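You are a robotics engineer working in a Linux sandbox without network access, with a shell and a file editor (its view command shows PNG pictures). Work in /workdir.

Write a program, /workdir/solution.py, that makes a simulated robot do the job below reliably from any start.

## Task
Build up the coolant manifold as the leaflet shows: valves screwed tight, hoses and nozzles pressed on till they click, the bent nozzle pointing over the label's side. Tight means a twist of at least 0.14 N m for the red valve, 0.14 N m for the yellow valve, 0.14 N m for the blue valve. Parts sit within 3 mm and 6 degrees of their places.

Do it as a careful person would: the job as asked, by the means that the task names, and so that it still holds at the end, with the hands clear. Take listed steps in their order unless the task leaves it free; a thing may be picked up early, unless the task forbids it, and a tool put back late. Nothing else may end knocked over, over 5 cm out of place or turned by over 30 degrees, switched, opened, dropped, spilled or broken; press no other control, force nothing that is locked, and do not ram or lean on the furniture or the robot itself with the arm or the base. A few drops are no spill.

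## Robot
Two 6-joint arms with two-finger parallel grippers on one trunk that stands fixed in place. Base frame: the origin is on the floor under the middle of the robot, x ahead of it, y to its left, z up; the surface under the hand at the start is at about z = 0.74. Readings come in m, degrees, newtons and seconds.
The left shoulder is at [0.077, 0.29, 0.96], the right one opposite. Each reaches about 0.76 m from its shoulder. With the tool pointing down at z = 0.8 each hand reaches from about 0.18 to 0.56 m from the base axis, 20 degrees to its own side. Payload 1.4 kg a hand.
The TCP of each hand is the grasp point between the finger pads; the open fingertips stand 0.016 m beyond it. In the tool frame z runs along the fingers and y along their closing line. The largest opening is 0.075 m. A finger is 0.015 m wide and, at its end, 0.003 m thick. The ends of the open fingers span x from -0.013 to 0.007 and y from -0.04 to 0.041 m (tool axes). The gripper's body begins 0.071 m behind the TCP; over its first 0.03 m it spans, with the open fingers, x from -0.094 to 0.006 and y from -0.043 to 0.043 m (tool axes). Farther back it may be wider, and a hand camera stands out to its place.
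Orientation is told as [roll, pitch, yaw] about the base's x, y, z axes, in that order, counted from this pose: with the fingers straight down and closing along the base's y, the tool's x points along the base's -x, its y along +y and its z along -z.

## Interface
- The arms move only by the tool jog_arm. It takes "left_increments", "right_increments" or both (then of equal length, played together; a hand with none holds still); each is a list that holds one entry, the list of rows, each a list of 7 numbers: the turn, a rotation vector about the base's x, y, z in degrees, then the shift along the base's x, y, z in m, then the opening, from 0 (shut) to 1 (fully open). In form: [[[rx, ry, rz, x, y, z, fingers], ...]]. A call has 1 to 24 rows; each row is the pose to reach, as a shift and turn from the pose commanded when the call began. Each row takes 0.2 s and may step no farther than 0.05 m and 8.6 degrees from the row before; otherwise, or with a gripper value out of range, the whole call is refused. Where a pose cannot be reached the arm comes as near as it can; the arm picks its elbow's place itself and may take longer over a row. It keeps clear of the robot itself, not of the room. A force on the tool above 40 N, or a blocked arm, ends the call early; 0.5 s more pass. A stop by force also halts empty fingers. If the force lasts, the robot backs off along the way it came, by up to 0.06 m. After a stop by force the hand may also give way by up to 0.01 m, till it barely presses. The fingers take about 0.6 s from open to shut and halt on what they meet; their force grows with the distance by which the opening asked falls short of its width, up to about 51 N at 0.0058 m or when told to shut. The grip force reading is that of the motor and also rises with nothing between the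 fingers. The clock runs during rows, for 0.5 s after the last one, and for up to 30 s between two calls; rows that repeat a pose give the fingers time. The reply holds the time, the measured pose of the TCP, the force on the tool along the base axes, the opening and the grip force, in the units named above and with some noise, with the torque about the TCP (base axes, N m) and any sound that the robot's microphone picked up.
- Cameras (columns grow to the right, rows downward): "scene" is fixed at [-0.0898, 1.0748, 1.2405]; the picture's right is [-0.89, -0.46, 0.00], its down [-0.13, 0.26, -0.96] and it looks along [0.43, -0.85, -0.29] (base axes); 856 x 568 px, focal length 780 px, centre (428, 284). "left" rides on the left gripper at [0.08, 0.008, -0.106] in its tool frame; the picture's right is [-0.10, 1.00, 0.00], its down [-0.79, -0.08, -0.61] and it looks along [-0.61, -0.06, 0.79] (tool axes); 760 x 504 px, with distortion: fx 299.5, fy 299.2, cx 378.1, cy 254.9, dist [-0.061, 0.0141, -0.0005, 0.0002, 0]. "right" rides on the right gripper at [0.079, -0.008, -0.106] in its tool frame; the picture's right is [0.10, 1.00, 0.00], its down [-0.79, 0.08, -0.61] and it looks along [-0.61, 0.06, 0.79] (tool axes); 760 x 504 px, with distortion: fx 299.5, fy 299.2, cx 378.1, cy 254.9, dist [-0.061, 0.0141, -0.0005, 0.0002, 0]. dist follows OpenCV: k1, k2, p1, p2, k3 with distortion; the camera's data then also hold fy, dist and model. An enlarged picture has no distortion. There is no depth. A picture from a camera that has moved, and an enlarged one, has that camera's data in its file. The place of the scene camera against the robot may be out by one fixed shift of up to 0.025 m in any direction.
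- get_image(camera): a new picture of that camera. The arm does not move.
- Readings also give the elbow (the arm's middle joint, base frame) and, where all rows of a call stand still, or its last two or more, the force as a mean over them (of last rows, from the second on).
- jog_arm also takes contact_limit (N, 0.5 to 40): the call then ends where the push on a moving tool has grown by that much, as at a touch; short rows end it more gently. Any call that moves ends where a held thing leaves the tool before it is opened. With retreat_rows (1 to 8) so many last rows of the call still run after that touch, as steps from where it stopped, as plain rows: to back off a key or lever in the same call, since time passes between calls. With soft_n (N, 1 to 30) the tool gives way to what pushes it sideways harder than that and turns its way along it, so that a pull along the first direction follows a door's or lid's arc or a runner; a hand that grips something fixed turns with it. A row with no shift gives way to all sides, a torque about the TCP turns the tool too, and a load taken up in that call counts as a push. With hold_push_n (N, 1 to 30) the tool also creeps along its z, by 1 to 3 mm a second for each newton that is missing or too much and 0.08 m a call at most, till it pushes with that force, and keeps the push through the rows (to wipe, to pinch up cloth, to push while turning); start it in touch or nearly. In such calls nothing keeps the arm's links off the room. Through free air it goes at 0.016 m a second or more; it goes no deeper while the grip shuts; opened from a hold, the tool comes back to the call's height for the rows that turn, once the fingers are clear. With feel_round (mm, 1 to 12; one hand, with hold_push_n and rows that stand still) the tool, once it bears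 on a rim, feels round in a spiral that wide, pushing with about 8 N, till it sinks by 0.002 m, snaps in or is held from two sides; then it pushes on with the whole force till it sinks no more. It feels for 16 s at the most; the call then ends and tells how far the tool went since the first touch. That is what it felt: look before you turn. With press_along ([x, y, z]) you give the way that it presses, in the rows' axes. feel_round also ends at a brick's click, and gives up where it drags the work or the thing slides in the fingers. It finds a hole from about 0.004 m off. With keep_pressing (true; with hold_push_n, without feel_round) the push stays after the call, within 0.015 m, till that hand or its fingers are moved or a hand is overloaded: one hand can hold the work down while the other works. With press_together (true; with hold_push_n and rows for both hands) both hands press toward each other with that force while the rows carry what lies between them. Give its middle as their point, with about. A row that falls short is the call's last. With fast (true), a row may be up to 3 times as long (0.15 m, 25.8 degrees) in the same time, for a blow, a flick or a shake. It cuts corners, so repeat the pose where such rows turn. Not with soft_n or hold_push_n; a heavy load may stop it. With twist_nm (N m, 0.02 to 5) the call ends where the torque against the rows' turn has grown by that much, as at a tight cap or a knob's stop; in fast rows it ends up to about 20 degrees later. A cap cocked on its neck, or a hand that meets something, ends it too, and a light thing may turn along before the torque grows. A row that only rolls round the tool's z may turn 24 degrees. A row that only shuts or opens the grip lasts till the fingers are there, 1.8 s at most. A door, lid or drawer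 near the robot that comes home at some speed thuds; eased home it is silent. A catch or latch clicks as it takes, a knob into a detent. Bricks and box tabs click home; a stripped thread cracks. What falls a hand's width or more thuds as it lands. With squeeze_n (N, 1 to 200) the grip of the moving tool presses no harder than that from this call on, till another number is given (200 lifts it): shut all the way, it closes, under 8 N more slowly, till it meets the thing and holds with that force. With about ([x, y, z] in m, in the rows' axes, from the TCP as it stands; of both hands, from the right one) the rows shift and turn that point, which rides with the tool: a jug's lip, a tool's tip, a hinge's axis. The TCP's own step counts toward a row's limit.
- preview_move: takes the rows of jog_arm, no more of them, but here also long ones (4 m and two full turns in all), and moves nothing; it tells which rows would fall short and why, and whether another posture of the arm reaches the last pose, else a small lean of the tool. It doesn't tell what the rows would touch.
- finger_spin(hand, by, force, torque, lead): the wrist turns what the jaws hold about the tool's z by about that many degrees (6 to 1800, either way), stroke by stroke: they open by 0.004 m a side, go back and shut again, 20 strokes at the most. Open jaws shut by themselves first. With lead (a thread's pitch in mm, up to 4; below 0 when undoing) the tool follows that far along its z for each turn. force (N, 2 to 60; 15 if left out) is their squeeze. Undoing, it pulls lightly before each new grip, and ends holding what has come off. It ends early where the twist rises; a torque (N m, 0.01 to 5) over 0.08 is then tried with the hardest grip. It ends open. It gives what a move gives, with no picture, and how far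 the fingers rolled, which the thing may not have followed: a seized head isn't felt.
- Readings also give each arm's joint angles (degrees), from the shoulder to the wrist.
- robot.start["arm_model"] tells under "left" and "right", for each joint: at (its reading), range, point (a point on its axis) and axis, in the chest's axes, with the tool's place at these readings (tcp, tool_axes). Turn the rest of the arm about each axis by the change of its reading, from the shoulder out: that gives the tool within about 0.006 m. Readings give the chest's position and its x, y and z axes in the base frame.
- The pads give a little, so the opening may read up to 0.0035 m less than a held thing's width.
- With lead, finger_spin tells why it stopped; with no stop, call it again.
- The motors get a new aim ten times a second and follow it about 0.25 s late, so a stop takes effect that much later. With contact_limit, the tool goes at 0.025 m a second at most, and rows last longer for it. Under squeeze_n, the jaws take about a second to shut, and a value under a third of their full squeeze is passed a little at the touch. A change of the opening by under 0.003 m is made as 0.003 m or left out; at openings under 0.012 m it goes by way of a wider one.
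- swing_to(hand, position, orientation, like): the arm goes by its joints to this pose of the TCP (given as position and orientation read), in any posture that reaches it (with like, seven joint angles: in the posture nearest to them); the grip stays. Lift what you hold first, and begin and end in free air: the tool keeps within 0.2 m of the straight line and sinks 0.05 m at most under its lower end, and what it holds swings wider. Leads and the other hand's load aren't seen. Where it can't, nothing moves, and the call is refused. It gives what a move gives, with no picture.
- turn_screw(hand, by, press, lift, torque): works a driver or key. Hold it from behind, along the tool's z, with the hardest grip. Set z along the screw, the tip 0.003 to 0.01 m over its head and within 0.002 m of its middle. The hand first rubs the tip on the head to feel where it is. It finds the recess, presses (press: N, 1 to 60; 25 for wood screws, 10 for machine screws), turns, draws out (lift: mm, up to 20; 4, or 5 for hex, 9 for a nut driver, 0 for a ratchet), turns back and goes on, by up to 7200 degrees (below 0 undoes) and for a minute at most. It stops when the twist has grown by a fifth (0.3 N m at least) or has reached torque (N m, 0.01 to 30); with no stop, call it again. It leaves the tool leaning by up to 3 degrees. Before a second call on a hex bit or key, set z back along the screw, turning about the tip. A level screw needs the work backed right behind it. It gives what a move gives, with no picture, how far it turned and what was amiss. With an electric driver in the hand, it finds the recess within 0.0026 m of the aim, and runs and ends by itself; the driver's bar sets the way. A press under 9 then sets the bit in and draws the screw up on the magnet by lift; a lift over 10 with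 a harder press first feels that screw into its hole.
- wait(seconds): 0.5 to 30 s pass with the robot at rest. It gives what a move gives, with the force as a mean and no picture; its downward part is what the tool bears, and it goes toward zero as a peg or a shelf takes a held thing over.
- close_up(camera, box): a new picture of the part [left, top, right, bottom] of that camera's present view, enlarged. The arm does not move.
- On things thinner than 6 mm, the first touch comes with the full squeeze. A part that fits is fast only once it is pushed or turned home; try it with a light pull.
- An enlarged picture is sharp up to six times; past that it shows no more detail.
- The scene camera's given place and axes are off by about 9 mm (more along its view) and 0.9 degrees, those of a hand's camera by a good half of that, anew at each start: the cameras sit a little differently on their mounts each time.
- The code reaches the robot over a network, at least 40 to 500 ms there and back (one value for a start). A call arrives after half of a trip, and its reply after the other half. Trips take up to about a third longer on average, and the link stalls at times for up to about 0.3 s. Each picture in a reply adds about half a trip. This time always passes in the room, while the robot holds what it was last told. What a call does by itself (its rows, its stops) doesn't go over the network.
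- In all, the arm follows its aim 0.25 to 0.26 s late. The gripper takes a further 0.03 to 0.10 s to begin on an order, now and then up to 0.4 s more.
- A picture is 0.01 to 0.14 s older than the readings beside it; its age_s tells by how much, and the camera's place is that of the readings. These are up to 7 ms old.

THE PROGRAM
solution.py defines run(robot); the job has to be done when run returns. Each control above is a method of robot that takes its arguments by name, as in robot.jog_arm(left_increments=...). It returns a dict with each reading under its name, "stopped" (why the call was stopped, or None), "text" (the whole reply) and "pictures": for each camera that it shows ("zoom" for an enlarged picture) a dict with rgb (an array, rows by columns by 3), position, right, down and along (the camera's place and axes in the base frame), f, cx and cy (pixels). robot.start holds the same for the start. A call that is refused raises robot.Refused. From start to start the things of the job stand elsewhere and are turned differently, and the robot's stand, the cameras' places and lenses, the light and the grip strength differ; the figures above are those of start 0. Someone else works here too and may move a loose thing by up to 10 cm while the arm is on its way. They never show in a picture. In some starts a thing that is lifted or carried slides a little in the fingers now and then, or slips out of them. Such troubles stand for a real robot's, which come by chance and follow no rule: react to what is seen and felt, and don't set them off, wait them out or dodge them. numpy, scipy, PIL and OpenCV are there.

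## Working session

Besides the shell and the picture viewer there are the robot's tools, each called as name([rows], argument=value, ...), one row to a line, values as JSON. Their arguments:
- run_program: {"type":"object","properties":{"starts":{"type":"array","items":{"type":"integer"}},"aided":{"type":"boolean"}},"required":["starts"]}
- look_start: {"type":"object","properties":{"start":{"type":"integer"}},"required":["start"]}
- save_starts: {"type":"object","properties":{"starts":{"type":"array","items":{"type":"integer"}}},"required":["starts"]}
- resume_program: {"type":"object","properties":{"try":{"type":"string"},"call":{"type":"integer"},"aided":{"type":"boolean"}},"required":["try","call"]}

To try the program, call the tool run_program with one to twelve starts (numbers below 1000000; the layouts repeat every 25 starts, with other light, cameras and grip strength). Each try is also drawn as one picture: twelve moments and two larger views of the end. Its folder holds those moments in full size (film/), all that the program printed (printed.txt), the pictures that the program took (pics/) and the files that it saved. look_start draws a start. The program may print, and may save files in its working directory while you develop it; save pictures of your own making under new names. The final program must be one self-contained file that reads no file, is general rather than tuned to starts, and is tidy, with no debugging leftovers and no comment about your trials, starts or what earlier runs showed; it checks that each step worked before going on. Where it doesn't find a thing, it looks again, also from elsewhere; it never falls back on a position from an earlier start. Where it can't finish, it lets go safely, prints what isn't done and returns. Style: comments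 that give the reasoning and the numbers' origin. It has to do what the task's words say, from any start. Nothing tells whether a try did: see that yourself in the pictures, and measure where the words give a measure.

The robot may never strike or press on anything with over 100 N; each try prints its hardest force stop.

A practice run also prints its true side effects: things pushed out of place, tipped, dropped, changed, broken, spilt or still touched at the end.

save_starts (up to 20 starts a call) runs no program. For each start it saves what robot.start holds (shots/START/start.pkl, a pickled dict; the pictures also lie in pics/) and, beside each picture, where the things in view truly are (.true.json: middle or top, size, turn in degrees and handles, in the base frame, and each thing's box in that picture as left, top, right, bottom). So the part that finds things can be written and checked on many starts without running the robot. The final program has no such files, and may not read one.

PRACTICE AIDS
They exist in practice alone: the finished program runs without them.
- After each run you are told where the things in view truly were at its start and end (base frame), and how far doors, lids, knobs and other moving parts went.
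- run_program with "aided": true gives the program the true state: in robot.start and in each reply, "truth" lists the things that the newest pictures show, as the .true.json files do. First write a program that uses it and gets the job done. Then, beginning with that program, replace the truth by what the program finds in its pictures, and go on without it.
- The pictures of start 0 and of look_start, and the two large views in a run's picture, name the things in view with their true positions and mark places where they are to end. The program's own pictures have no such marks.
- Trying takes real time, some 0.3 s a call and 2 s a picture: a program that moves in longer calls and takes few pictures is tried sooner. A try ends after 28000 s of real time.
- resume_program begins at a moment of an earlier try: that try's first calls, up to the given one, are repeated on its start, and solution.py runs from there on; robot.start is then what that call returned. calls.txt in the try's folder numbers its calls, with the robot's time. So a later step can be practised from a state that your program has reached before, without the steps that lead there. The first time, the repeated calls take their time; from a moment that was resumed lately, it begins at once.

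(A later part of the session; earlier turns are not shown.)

```bash
cd /workdir/dev; ls; wc -l *.py; cat b.sh mk.py; cat kin.py core.py
```

```text
arm0.py
b.sh
both.sh
calib.py
ck.py
colstat.py
core.py
dbg.py
dry.py
e1.py
e10.py
e11.py
e2.py
e3.py
e4.py
e5.py
e6.py
e7.py
e8.py
e9.py
err.pkl
errfit.py
errfit2.py
errfit3.py
exp_base.py
f.sh
hands.py
job.py
kin.py
last.sh
lay.py
manfit.py
mk.py
mock.py
mont.py
off.py
old
parts.py
plan.py
prof.py
putstat.py
rect.py
resume.txt
shapefit.py
shapes.py
sightstat.py
stock.py
top.py
topmap.py
vis.py
world.py
x1.py
x10.py
x11.py
x12.py
x13.py
x14.py
x2.py
x3.py
x4.py
x5.py
x6.py
x7.py
x8.py
x9.py
y1.py
y2.py
y3.py
y4.py
y5.py
    77 arm0.py
   121 calib.py
     5 ck.py
    26 colstat.py
   314 core.py
    67 dbg.py
    82 dry.py
    14 e1.py
    20 e10.py
    31 e11.py
    19 e2.py
    20 e3.py
    20 e4.py
    39 e5.py
    11 e6.py
    25 e7.py
     9 e8.py
    19 e9.py
    19 errfit.py
    37 errfit2.py
    59 errfit3.py
    29 exp_base.py
   381 hands.py
   290 job.py
    85 kin.py
    12 lay.py
    61 manfit.py
     8 mk.py
    25 mock.py
    20 mont.py
    25 off.py
   238 parts.py
   335 plan.py
    54 prof.py
    24 putstat.py
    23 rect.py
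    73 shapefit.py
    49 shapes.py
    34 sightstat.py
    24 stock.py
    26 top.py
    23 topmap.py
   224 vis.py
   190 world.py
    28 x1.py
    38 x10.py
    73 x11.py
   105 x12.py
    79 x13.py
    12 x14.py
    25 x2.py
    32 x3.py
    30 x4.py
    26 x5.py
    33 x6.py
    26 x7.py
    30 x8.py
    35 x9.py
     5 y1.py
    18 y2.py
    56 y3.py
    15 y4.py
    27 y5.py
  3980 total
#!/bin/bash
python3 /workdir/dev/mk.py kin vis shapes core calib parts world plan job hands dbg "$@" && python3 -m py_compile /workdir/solution.py && echo built
import sys
out=''
for f in sys.argv[1:]:
    s=open('/workdir/dev/'+f+'.py').read()
    if '#BEGIN' in s: s=s[s.index('#BEGIN')+6:]
    if '#STOP' in s: s=s[:s.index('#STOP')]
    out+=s+'\n'
open('/workdir/solution.py','w').write(out)
import numpy as np, cv2, pickle, time, itertools, copy
from scipy.spatial.transform import Rotation

UP = np.array([0.0, 0.0, 1.0])
TABLE = 0.74
SIDE = {'left': 1.0, 'right': -1.0}
DOWN = np.diag([-1.0, 1.0, -1.0])

def unit(v):
    v = np.asarray(v, float)
    return v / np.linalg.norm(v, axis=-1, keepdims=True)

def rot(vector_deg):
    return Rotation.from_rotvec(vector_deg, degrees=True).as_matrix()

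def rotvec(R):
    return Rotation.from_matrix(R).as_rotvec(degrees=True)

def pose(R=None, p=None):
    R = np.eye(3) if R is None else np.asarray(R)
    p = np.zeros(3) if p is None else np.asarray(p)
    T = np.zeros(np.broadcast_shapes(R.shape[:-2], p.shape[:-1]) + (4, 4))
    T[..., :3, :3], T[..., :3, 3], T[..., 3, 3] = R, p, 1.0
    return T

inv = np.linalg.inv

def apply(T, P):
    return np.asarray(P) @ np.swapaxes(T[..., :3, :3], -1, -2) + (T[..., None, :3, 3] if T.ndim > 2 else T[:3, 3])

def shifted(T, d):
    T = T.copy(); T[..., :3, 3] += d
    return T

UPPER, FORE, FORE_BEND, WRIST = 0.264, 0.2522, 13.76, 0.074
WRIST_IN_TOOL = np.array([-0.044, 0.0, -0.1663])
LIMITS = np.array([[-148, 148], [-88, 118], [13.76, 175], [-88, 81], [-88, 88], [-118, 118]], float)

def fk(hand, q):
    q = np.asarray(q, float)
    a = np.radians(q)
    zero = np.zeros(q.shape[:-1])
    er = np.stack([np.cos(a[..., 0]), np.sin(a[..., 0]), zero], -1)
    et = np.cross(UP, er)
    def ray(t): return np.sin(t)[..., None] * er + np.cos(t)[..., None] * UP
    pitch = a[..., 1] + a[..., 2] + a[..., 3]
    shoulder = np.array([0.06, 0.3 * SIDE[hand], 0.96]) + 0.02 * er
    elbow = shoulder + UPPER * ray(a[..., 1])
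    wrist = elbow + FORE * ray(a[..., 1] + a[..., 2] - np.radians(FORE_BEND))
    R = np.stack([ray(pitch + np.pi / 2), et, ray(pitch)], -1)
    R = R @ Rotation.from_euler('XZ', a[..., 4:6].reshape(-1, 2)).as_matrix().reshape(R.shape)
    return pose(R, wrist + WRIST * ray(pitch) - R @ WRIST_IN_TOOL), elbow, wrist

def ik(hand, T):
    R = T[..., :3, :3]
    w = T[..., :3, 3] + R @ WRIST_IN_TOOL - [0.06, 0.3 * SIDE[hand], 0.96]
    q1 = np.arctan2(w[..., 1], w[..., 0])
    er = np.stack([np.cos(q1), np.sin(q1), 0 * q1], -1)
    z = R[..., :, 2]
    q5 = np.arcsin(np.clip(-(z * np.cross(UP, er)).sum(-1), -1, 1))
    pitch = np.arctan2((z * er).sum(-1), z[..., 2]) % (2 * np.pi)
    n5 = np.cos(pitch)[..., None] * er - np.sin(pitch)[..., None] * UP
    q6 = np.arctan2(-(R[..., :, 1] * n5).sum(-1), (R[..., :, 0] * n5).sum(-1))
    r = np.hypot(w[..., 0], w[..., 1]) - 0.02 - WRIST * np.sin(pitch)
    h = w[..., 2] - WRIST * np.cos(pitch)
    span = np.hypot(r, h)
    bend = np.arccos(np.clip((span ** 2 - UPPER ** 2 - FORE ** 2) / (2 * UPPER * FORE), -1, 1))
    q2 = np.arctan2(r, h) - np.arctan2(FORE * np.sin(bend), UPPER + FORE * np.cos(bend))
    q3 = bend + np.radians(FORE_BEND)
    q = np.degrees(np.stack([q1, q2, q3, pitch - q2 - q3, q5, q6], -1))
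    room = np.minimum(q - LIMITS[:, 0], LIMITS[:, 1] - q)
    room[..., 2] = np.minimum(LIMITS[2, 1] - q[..., 2], (UPPER + FORE - span) * 500)
    return q, room.min(-1)

def read_pose(reply, hand):
    R = Rotation.from_euler('xyz', reply[hand + '_orientation'], degrees=True).as_matrix() @ DOWN
    return pose(R, reply[hand + '_position'])

def read_joints(reply, hand):
    a = np.array(reply[hand + '_joint angles'], float)
    s = -SIDE[hand]
    return np.array([s * a[0], a[1], a[3], a[4], s * (a[5] - 90), s * a[6]])

def tool_pose(p, heading=0.0, lean=0.0, side=0.0):
    return pose(rot([0, 0, heading]) @ rot([side, 0, 0]) @ rot([0, -lean, 0]) @ DOWN, p)
from shapes import *
import itertools
#BEGIN
BAND = np.array([0.37, 0.42, 0.45, 1.15, 1.15, 0.9])
DRAG = np.array([0, 0.15, 0.125, 0, 0, 0])
BIAS = np.array([0, -0.025, -0.035, 0, -0.15, 0])
STIFFNESS = np.radians([80, 80, 80, 10, 10, 10])
SUBSETS = np.array(list(itertools.product((0, 1), repeat=6)), float)
PARK = np.array([35.0, 0.0, 100.0, 70.0, 0.0, 0.0])
APEX = np.array([0.0047, 0.0025, 0.016])


def rows_between(T0, poses):
    return np.concatenate([rotvec(poses[:, :3, :3] @ T0[:3, :3].T), poses[:, :3, 3] - T0[:3, 3]], 1)


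def subdivide(hand, qs, step, turn):
    out = [qs[0]]
    for a, b in zip(qs[:-1], qs[1:]):
        n = 1
        while True:
            Q = a + np.linspace(0, 1, n + 1)[:, None] * (b - a)
            P = fk(hand, Q)[0]
            over = max(np.linalg.norm(np.diff(P[:, :3, 3], axis=0), axis=1).max() / step,
                       np.linalg.norm(rotvec(P[1:, :3, :3] @ np.swapaxes(P[:-1, :3, :3], 1, 2)), axis=1).max() / turn)
            if over < 1:
                break
            n = max(n + 1, int(n * over))
        out += list(Q[1:])
    return np.array(out)


def between(T0, T1, step=0.01, turn=3.0):
    """Poses along the straight way from T0 to T1, without T0."""
    spin, shift = rotvec(T1[:3, :3] @ T0[:3, :3].T), T1[:3, 3] - T0[:3, 3]
    n = int(np.ceil(max(1, np.linalg.norm(shift) / step, np.linalg.norm(spin) / turn)))
    k = np.arange(1, n + 1)[:, None] / n
    return pose(rot(spin * k) @ T0[:3, :3], T0[:3, 3] + shift * k)


def near(T0, T1, metres=0.02, degrees=14):
    turn = rotvec(T0[..., :3, :3] @ T1[:3, :3].T)
    return (np.linalg.norm((T0 - T1)[..., :3, 3], axis=-1) < metres) & (np.linalg.norm(turn, axis=-1) < degrees)


def camera_pose(data):
    u, _, v = np.linalg.svd(np.array([data['right'], data['down'], data['along']]).T)
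    return pose(u @ v, data['position'])


class View(Picture):
    """A picture of a hand's camera, with the arm's state when it was taken."""

    def __init__(self, arm, data):
        super().__init__(data, arm.cast)
        self.arm, self.gap, self.way = arm, arm.gap, arm.way
        self.read = ik(arm.hand, camera_pose(data) @ inv(arm.read_mount))[0]

    @property
    def tool(self):
        return true_tool(self.arm.hand, true_joints(self.read, self.way, self.arm.errors), self.arm.errors)

    @property
    def camera(self):
        return self.tool @ self.arm.mount

    @property
    def hidden(self):
        return silhouette(self, gripper(self.gap, 2.0 if self.arm.tips is not None else 5.0), inv(self.arm.mount))

    def onto(self, uv, z):
        """Where the rays through these pixels meet the level z."""
        C = self.camera
        d = self.ray(uv) @ C[:3, :3].T
        return C[:3, 3] + d * ((z - C[2, 3]) / np.minimum(d[..., 2], -0.02))[..., None]


ERROR_SPREAD = np.array([1.2, 1.2, 1.2, 4, 2, 3] + [0.6] * 3 + [4, 4, 6] + [18, 4, 8])
MASSES = (0.6, 1.0, 0.4, 0.9)
SAG = np.array([0, 0.06, 0.04, 0.2, 0.16, 0])
SLACK = np.array([0, 0, 0, 0.09, 0.13, 0])
PLAY = 0.09


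def jacobian(q):
    """Axes and places of the six joints, and the places of the four links' weights."""
    T, elbow, wrist = fk('left', q)
    a = np.radians(q)
    out = np.stack([np.cos(a[..., 0]), np.sin(a[..., 0]), 0 * a[..., 0]], -1)
    across, pitch = np.cross(UP, out), a[..., 1:4].sum(-1, keepdims=True)
    shoulder = np.array([0.06, 0.3, 0.96]) + 0.02 * out
    hand, centre = (T[..., :3, 3] + T[..., :3, :3] @ p for p in (WRIST_IN_TOOL, [-0.035, 0, -0.1]))
    axes = np.stack([UP + 0 * out, across, across, across, np.cos(pitch) * out - np.sin(pitch) * UP, T[..., :3, 2]], -2)
    places = np.stack([shoulder - 0.02 * out, shoulder, elbow, wrist, hand, hand], -2) - T[..., None, :3, 3]
    weights = np.stack([(shoulder + elbow) / 2, (elbow + wrist) / 2, (wrist + hand) / 2, centre], -2) - T[..., None, :3, 3]
    return axes, places, weights


def gravity(q):
    """The torque (N m) of the links' weight about each joint."""
    axes, places, weights = jacobian(q)
    arms = np.cross(weights[..., None, :, :] - places[..., None, :], -UP)
    carried = np.arange(4) >= np.array([0, 0, 1, 2, 3, 3])[:, None]
    return 9.81 * (np.einsum('...jkc,...jc->...jk', arms, axes) * carried * MASSES).sum(-1)


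def yielding(q, lever):
    """For a newton pressed down at this offset from the TCP: the joints' give in degrees, and that point's in mm."""
    axes, places, _ = jacobian(q)
    torque = -np.cross(axes, lever[..., None, :] - places) @ UP
    return torque / STIFFNESS, 1000 * np.radians(torque ** 2 / STIFFNESS).sum(-1)


def true_joints(read, way, errors):
    load = gravity(read)
    return read + errors[:6] + SAG * (load - [0, 4, 3, 0.5, 0, 0]) + SLACK * np.tanh(load / 0.1) - PLAY * way


def true_tool(hand, q, errors):
    return shifted(fk(hand, q)[0], errors[12:] / 1000)


def true_mount(read_mount, errors):
    return read_mount @ pose(rot(errors[6:9]), errors[9:12] / 1000)


class Arm:
    def __init__(self, robot, hand, latest, both):
        self.robot, self.hand, self.latest, self.both = robot, hand, latest, both
        first = robot.start['pictures'][hand]
        self.read_mount = inv(read_pose(robot.start, hand)) @ camera_pose(first)
        self.cast = colour_cast(first['rgb'])
        self.lens = Picture(first, self.cast)
        self.errors, self.tips = np.zeros(15), None
        self.opening, self.command, self.anchored, self.clicked = 1.0, self.read, False, False
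        self.load = self.hold = None
        self.band, self.bias = BAND.copy(), np.zeros(6)

    def call(self, name, **arguments):
        """A stop, or a row out of reach, changes the commanded poses, which are then known only roughly."""
        reply = getattr(self.robot, name)(**arguments)
        self.latest.update(reply)
        self.clicked |= any(sound in str(reply.get('heard')) for sound in ('snap', 'click'))
        if reply['stopped'] or 'out of reach' in reply['text']:
            note('STOP', reply['stopped'] or 'out of reach', self.read.round())
            for arm in self.both:
                arm.command, arm.anchored = arm.read, False
        return reply

    @property
    def read(self):
        return ik(self.hand, read_pose(self.latest, self.hand))[0]

    @property
    def q(self):
        return true_joints(self.read, self.way, self.errors)

    def friction(self, q):
        """The middle and the half width of the band within which the command moves without moving the joint."""
        load = gravity(q)
        return self.bias + BIAS * load, self.band + DRAG * np.abs(load)

    @property
    def way(self):
        read = self.read
        middle, band = self.friction(read)
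        return np.clip((self.command - read - middle) / band, -1, 1)

    @property
    def tool(self):
        return self.fk(self.q)

    def fk(self, q):
        return true_tool(self.hand, q, self.errors)

    def ik(self, T):
        q, margin = ik(self.hand, shifted(T, -self.errors[12:] / 1000))
        read = q - self.errors[:6]
        return q, np.minimum(margin, np.minimum(read - LIMITS[:, 0], LIMITS[:, 1] - read).min(-1))

    def joints(self, T, point=np.zeros(3)):
        """Joint angles for T. Where the wrist is at its limit the tool leans, but this point of it still gets there."""
        low, high = LIMITS[:, 0] + 2 + np.maximum(self.errors[:6], 0), LIMITS[:, 1] - 2 + np.minimum(self.errors[:6], 0)
        q = np.clip(self.ik(T)[0], low, high)
        for _ in range(3):
            tool, (axes, places, _) = self.fk(q), jacobian(q)
            J = np.radians(np.cross(axes, tool[:3, :3] @ point - places))[:3]
            q[:3] += np.linalg.solve(J @ J.T + 0.0003 ** 2 * np.eye(3), J @ (apply(T, point) - apply(tool, point)))
            q = np.clip(q, low, high)
        return q

    @property
    def mount(self):
        return true_mount(self.read_mount, self.errors)

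    @property
    def gap(self):
        return self.latest[self.hand + '_finger_gap']

    @property
    def force(self):
        return np.array(self.latest[self.hand + '_force'])

    def anchor(self):
        """Rows count from the last command. Where that is in doubt, swing to the present pose, which is given outright."""
        if not self.anchored:
            q = self.read + self.friction(self.read)[0]
            T = fk(self.hand, q)[0]
            angles = Rotation.from_matrix(T[:3, :3] @ DOWN).as_euler('xyz', degrees=True)
            try:
                if not self.call('swing_to', hand=self.hand, position=T[:3, 3].tolist(), orientation=angles.tolist(),
                                 like=list(self.latest[self.hand + '_joint angles']))['stopped']:
                    self.command, self.anchored = q, True
            except self.robot.Refused as refusal:
                note('swing refused', refusal)

    def play(self, commands, step=0.045, turn=8.2, first=0, hold=0, **options):
        """Send a path of joint commands as rows; first and hold are rows that stand still before and after it.
        Returns whether all rows ran as told."""
        self.anchor()
        commands = np.clip(commands, LIMITS[:, 0] + 0.5, LIMITS[:, 1] - 0.5)
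        path = subdivide(self.hand, [self.command] + list(commands), step, turn)
        path = np.concatenate([path[:1]] * first + [path] + [path[-1:]] * hold)
        poses = fk(self.hand, path)[0]
        for k in range(0, len(poses) - 1, 24):
            rows = [[*map(float, row), float(self.opening)] for row in rows_between(poses[k], poses[k + 1:k + 25])]
            self.command = path[k + len(rows)]
            reply = self.call('jog_arm', **{self.hand + '_increments': [rows]}, **options)
            lag(self, path[k + len(rows)], reply)
            if reply['stopped'] or 'out of reach' in reply['text']:
                return False
        return True

    def follow(self, qs, **options):
        """Take the true joints through these angles; each command leads by the friction that it has to overcome."""
        self.anchor()
        start, read, way = self.q, self.read, self.way
        at, lead, commands = start, self.command - read, []
        for q in qs:
            moves = np.abs(q - at) > 0.03
            wanted = np.where(moves, np.sign(q - at), way)
            middle, band = self.friction(q)
            anew = moves & ((wanted * way < 0.6) | (np.abs(q - start) > 3) | (np.abs(lead - middle) > 2 * band))
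            lead, at, way = np.where(anew, middle + wanted * band, lead), np.where(moves, q, at), wanted
            commands.append(at - (true_joints(at - self.errors[:6], way, self.errors) - at + self.errors[:6]) + lead)
        done = self.play(commands, **options)
        miss = self.command - self.read - middle - way * band
        if done and self.anchored and options.get('hold') and np.abs(miss).max() < 1.2:
            miss = miss * (moves & (np.abs(at - start) > 1))
            self.bias, self.band = self.bias + 0.15 * miss, np.clip(self.band + 0.15 * way * miss, 0.4 * BAND, 1.8 * BAND)
        return done

    def line(self, T, step=0.02, turn=5.0, **options):
        return self.follow([self.joints(P) for P in between(self.tool, T, step, turn)], **options)

    def nearest(self, T, point=np.zeros(3), give=0.05):
        """Joint angles that bring this point of the tool to where T has it. A joint that has to turn back lands
        0.22 degrees off, one that goes on 0.07, so joints stay still where a small turn of the tool does as well
        (a turn counts as the way it makes at a lever of give)."""
        q, tool = self.q, self.tool
        axes, places, _ = jacobian(q)
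        J = np.radians(np.c_[np.cross(axes, tool[:3, :3] @ point - places), give * axes]).T
        exact = self.joints(T, point) - q
        moves = (np.linalg.pinv(J * SUBSETS[:, None]) @ (J @ exact)) * SUBSETS
        scatter = np.where(np.sign(moves) * self.way > 0.6, 0.07, 0.22) * SUBSETS
        cost = (((moves - exact) @ J.T) ** 2).sum(1) + scatter ** 2 @ (J ** 2).sum(0)
        return q + moves[cost.argmin()]

    def miss(self, T, point=np.zeros(3)):
        return apply(self.tool, point) - apply(T, point)

    def settle(self, T, point=np.zeros(3), tolerance=0.0008, tries=4, **options):
        """Go the short way to T, and on till the readings agree."""
        for _ in range(tries):
            q = self.nearest(T, point)
            turned = np.linalg.norm(departure(T, self.tool)[:3])
            if np.linalg.norm(self.miss(T, point)) < tolerance and turned < 0.03 or np.abs(q - self.q).max() < 0.03:
                break
            steps = 1 + int(np.linalg.norm(self.miss(T, point)) / 0.012)
            self.follow(np.linspace(self.q, q, steps + 1)[1:], hold=2, **options)

    def bearing(self, T, point):
        """A function that gives the command under which this point of the tool, held at T, presses down with a force."""
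        q = self.ik(T)[0]
        per_newton = yielding(q, T[:3, :3] @ point)[0]
        middle, band = self.friction(q)
        rest = q - (self.q - self.read) + middle
        return lambda force: rest + np.sign(per_newton * force) * band * np.minimum(1, np.abs(per_newton) / 0.1) + per_newton * force

    def relax(self):
        """Take back whatever the command presses with, so that the hand stays put when it lets go."""
        self.play([self.read + self.friction(self.read)[0]])

    def twist(self, point):
        """The torque that the tool meets about the vertical through this point."""
        return (np.array(self.latest[self.hand + '_torque']) + np.cross(self.tool[:3, 3] - point, self.force))[2]

    def grip(self, gap, rows=1, **options):
        self.opening = min(1.0, gap / 0.075)
        self.anchor()
        return self.play([self.command] * rows, **options)

    def look(self, points=None, border=0.01):
        """The whole picture, or an enlargement of the part of it that holds these points."""
        if points is None:
            return View(self, self.call('get_image', camera=self.hand)['pictures'][self.hand])
        P = apply(inv(self.tool @ self.mount), points)
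        depth = np.maximum(P[:, 2:], 0.02)
        uv, room = P[:, :2] / depth * self.lens.f + self.lens.centre, border / depth * self.lens.f
        low, high = (uv - room).min(0), (uv + room).max(0)
        half = self.lens.size / 2 * np.clip(((high - low) / self.lens.size).max(), 1 / 6, 1)
        middle = np.clip((low + high) / 2, half, self.lens.size - half)
        box = [int(v) for v in np.r_[middle - half, middle + half]]
        return View(self, self.call('close_up', camera=self.hand, box=box)['pictures']['zoom'])
```

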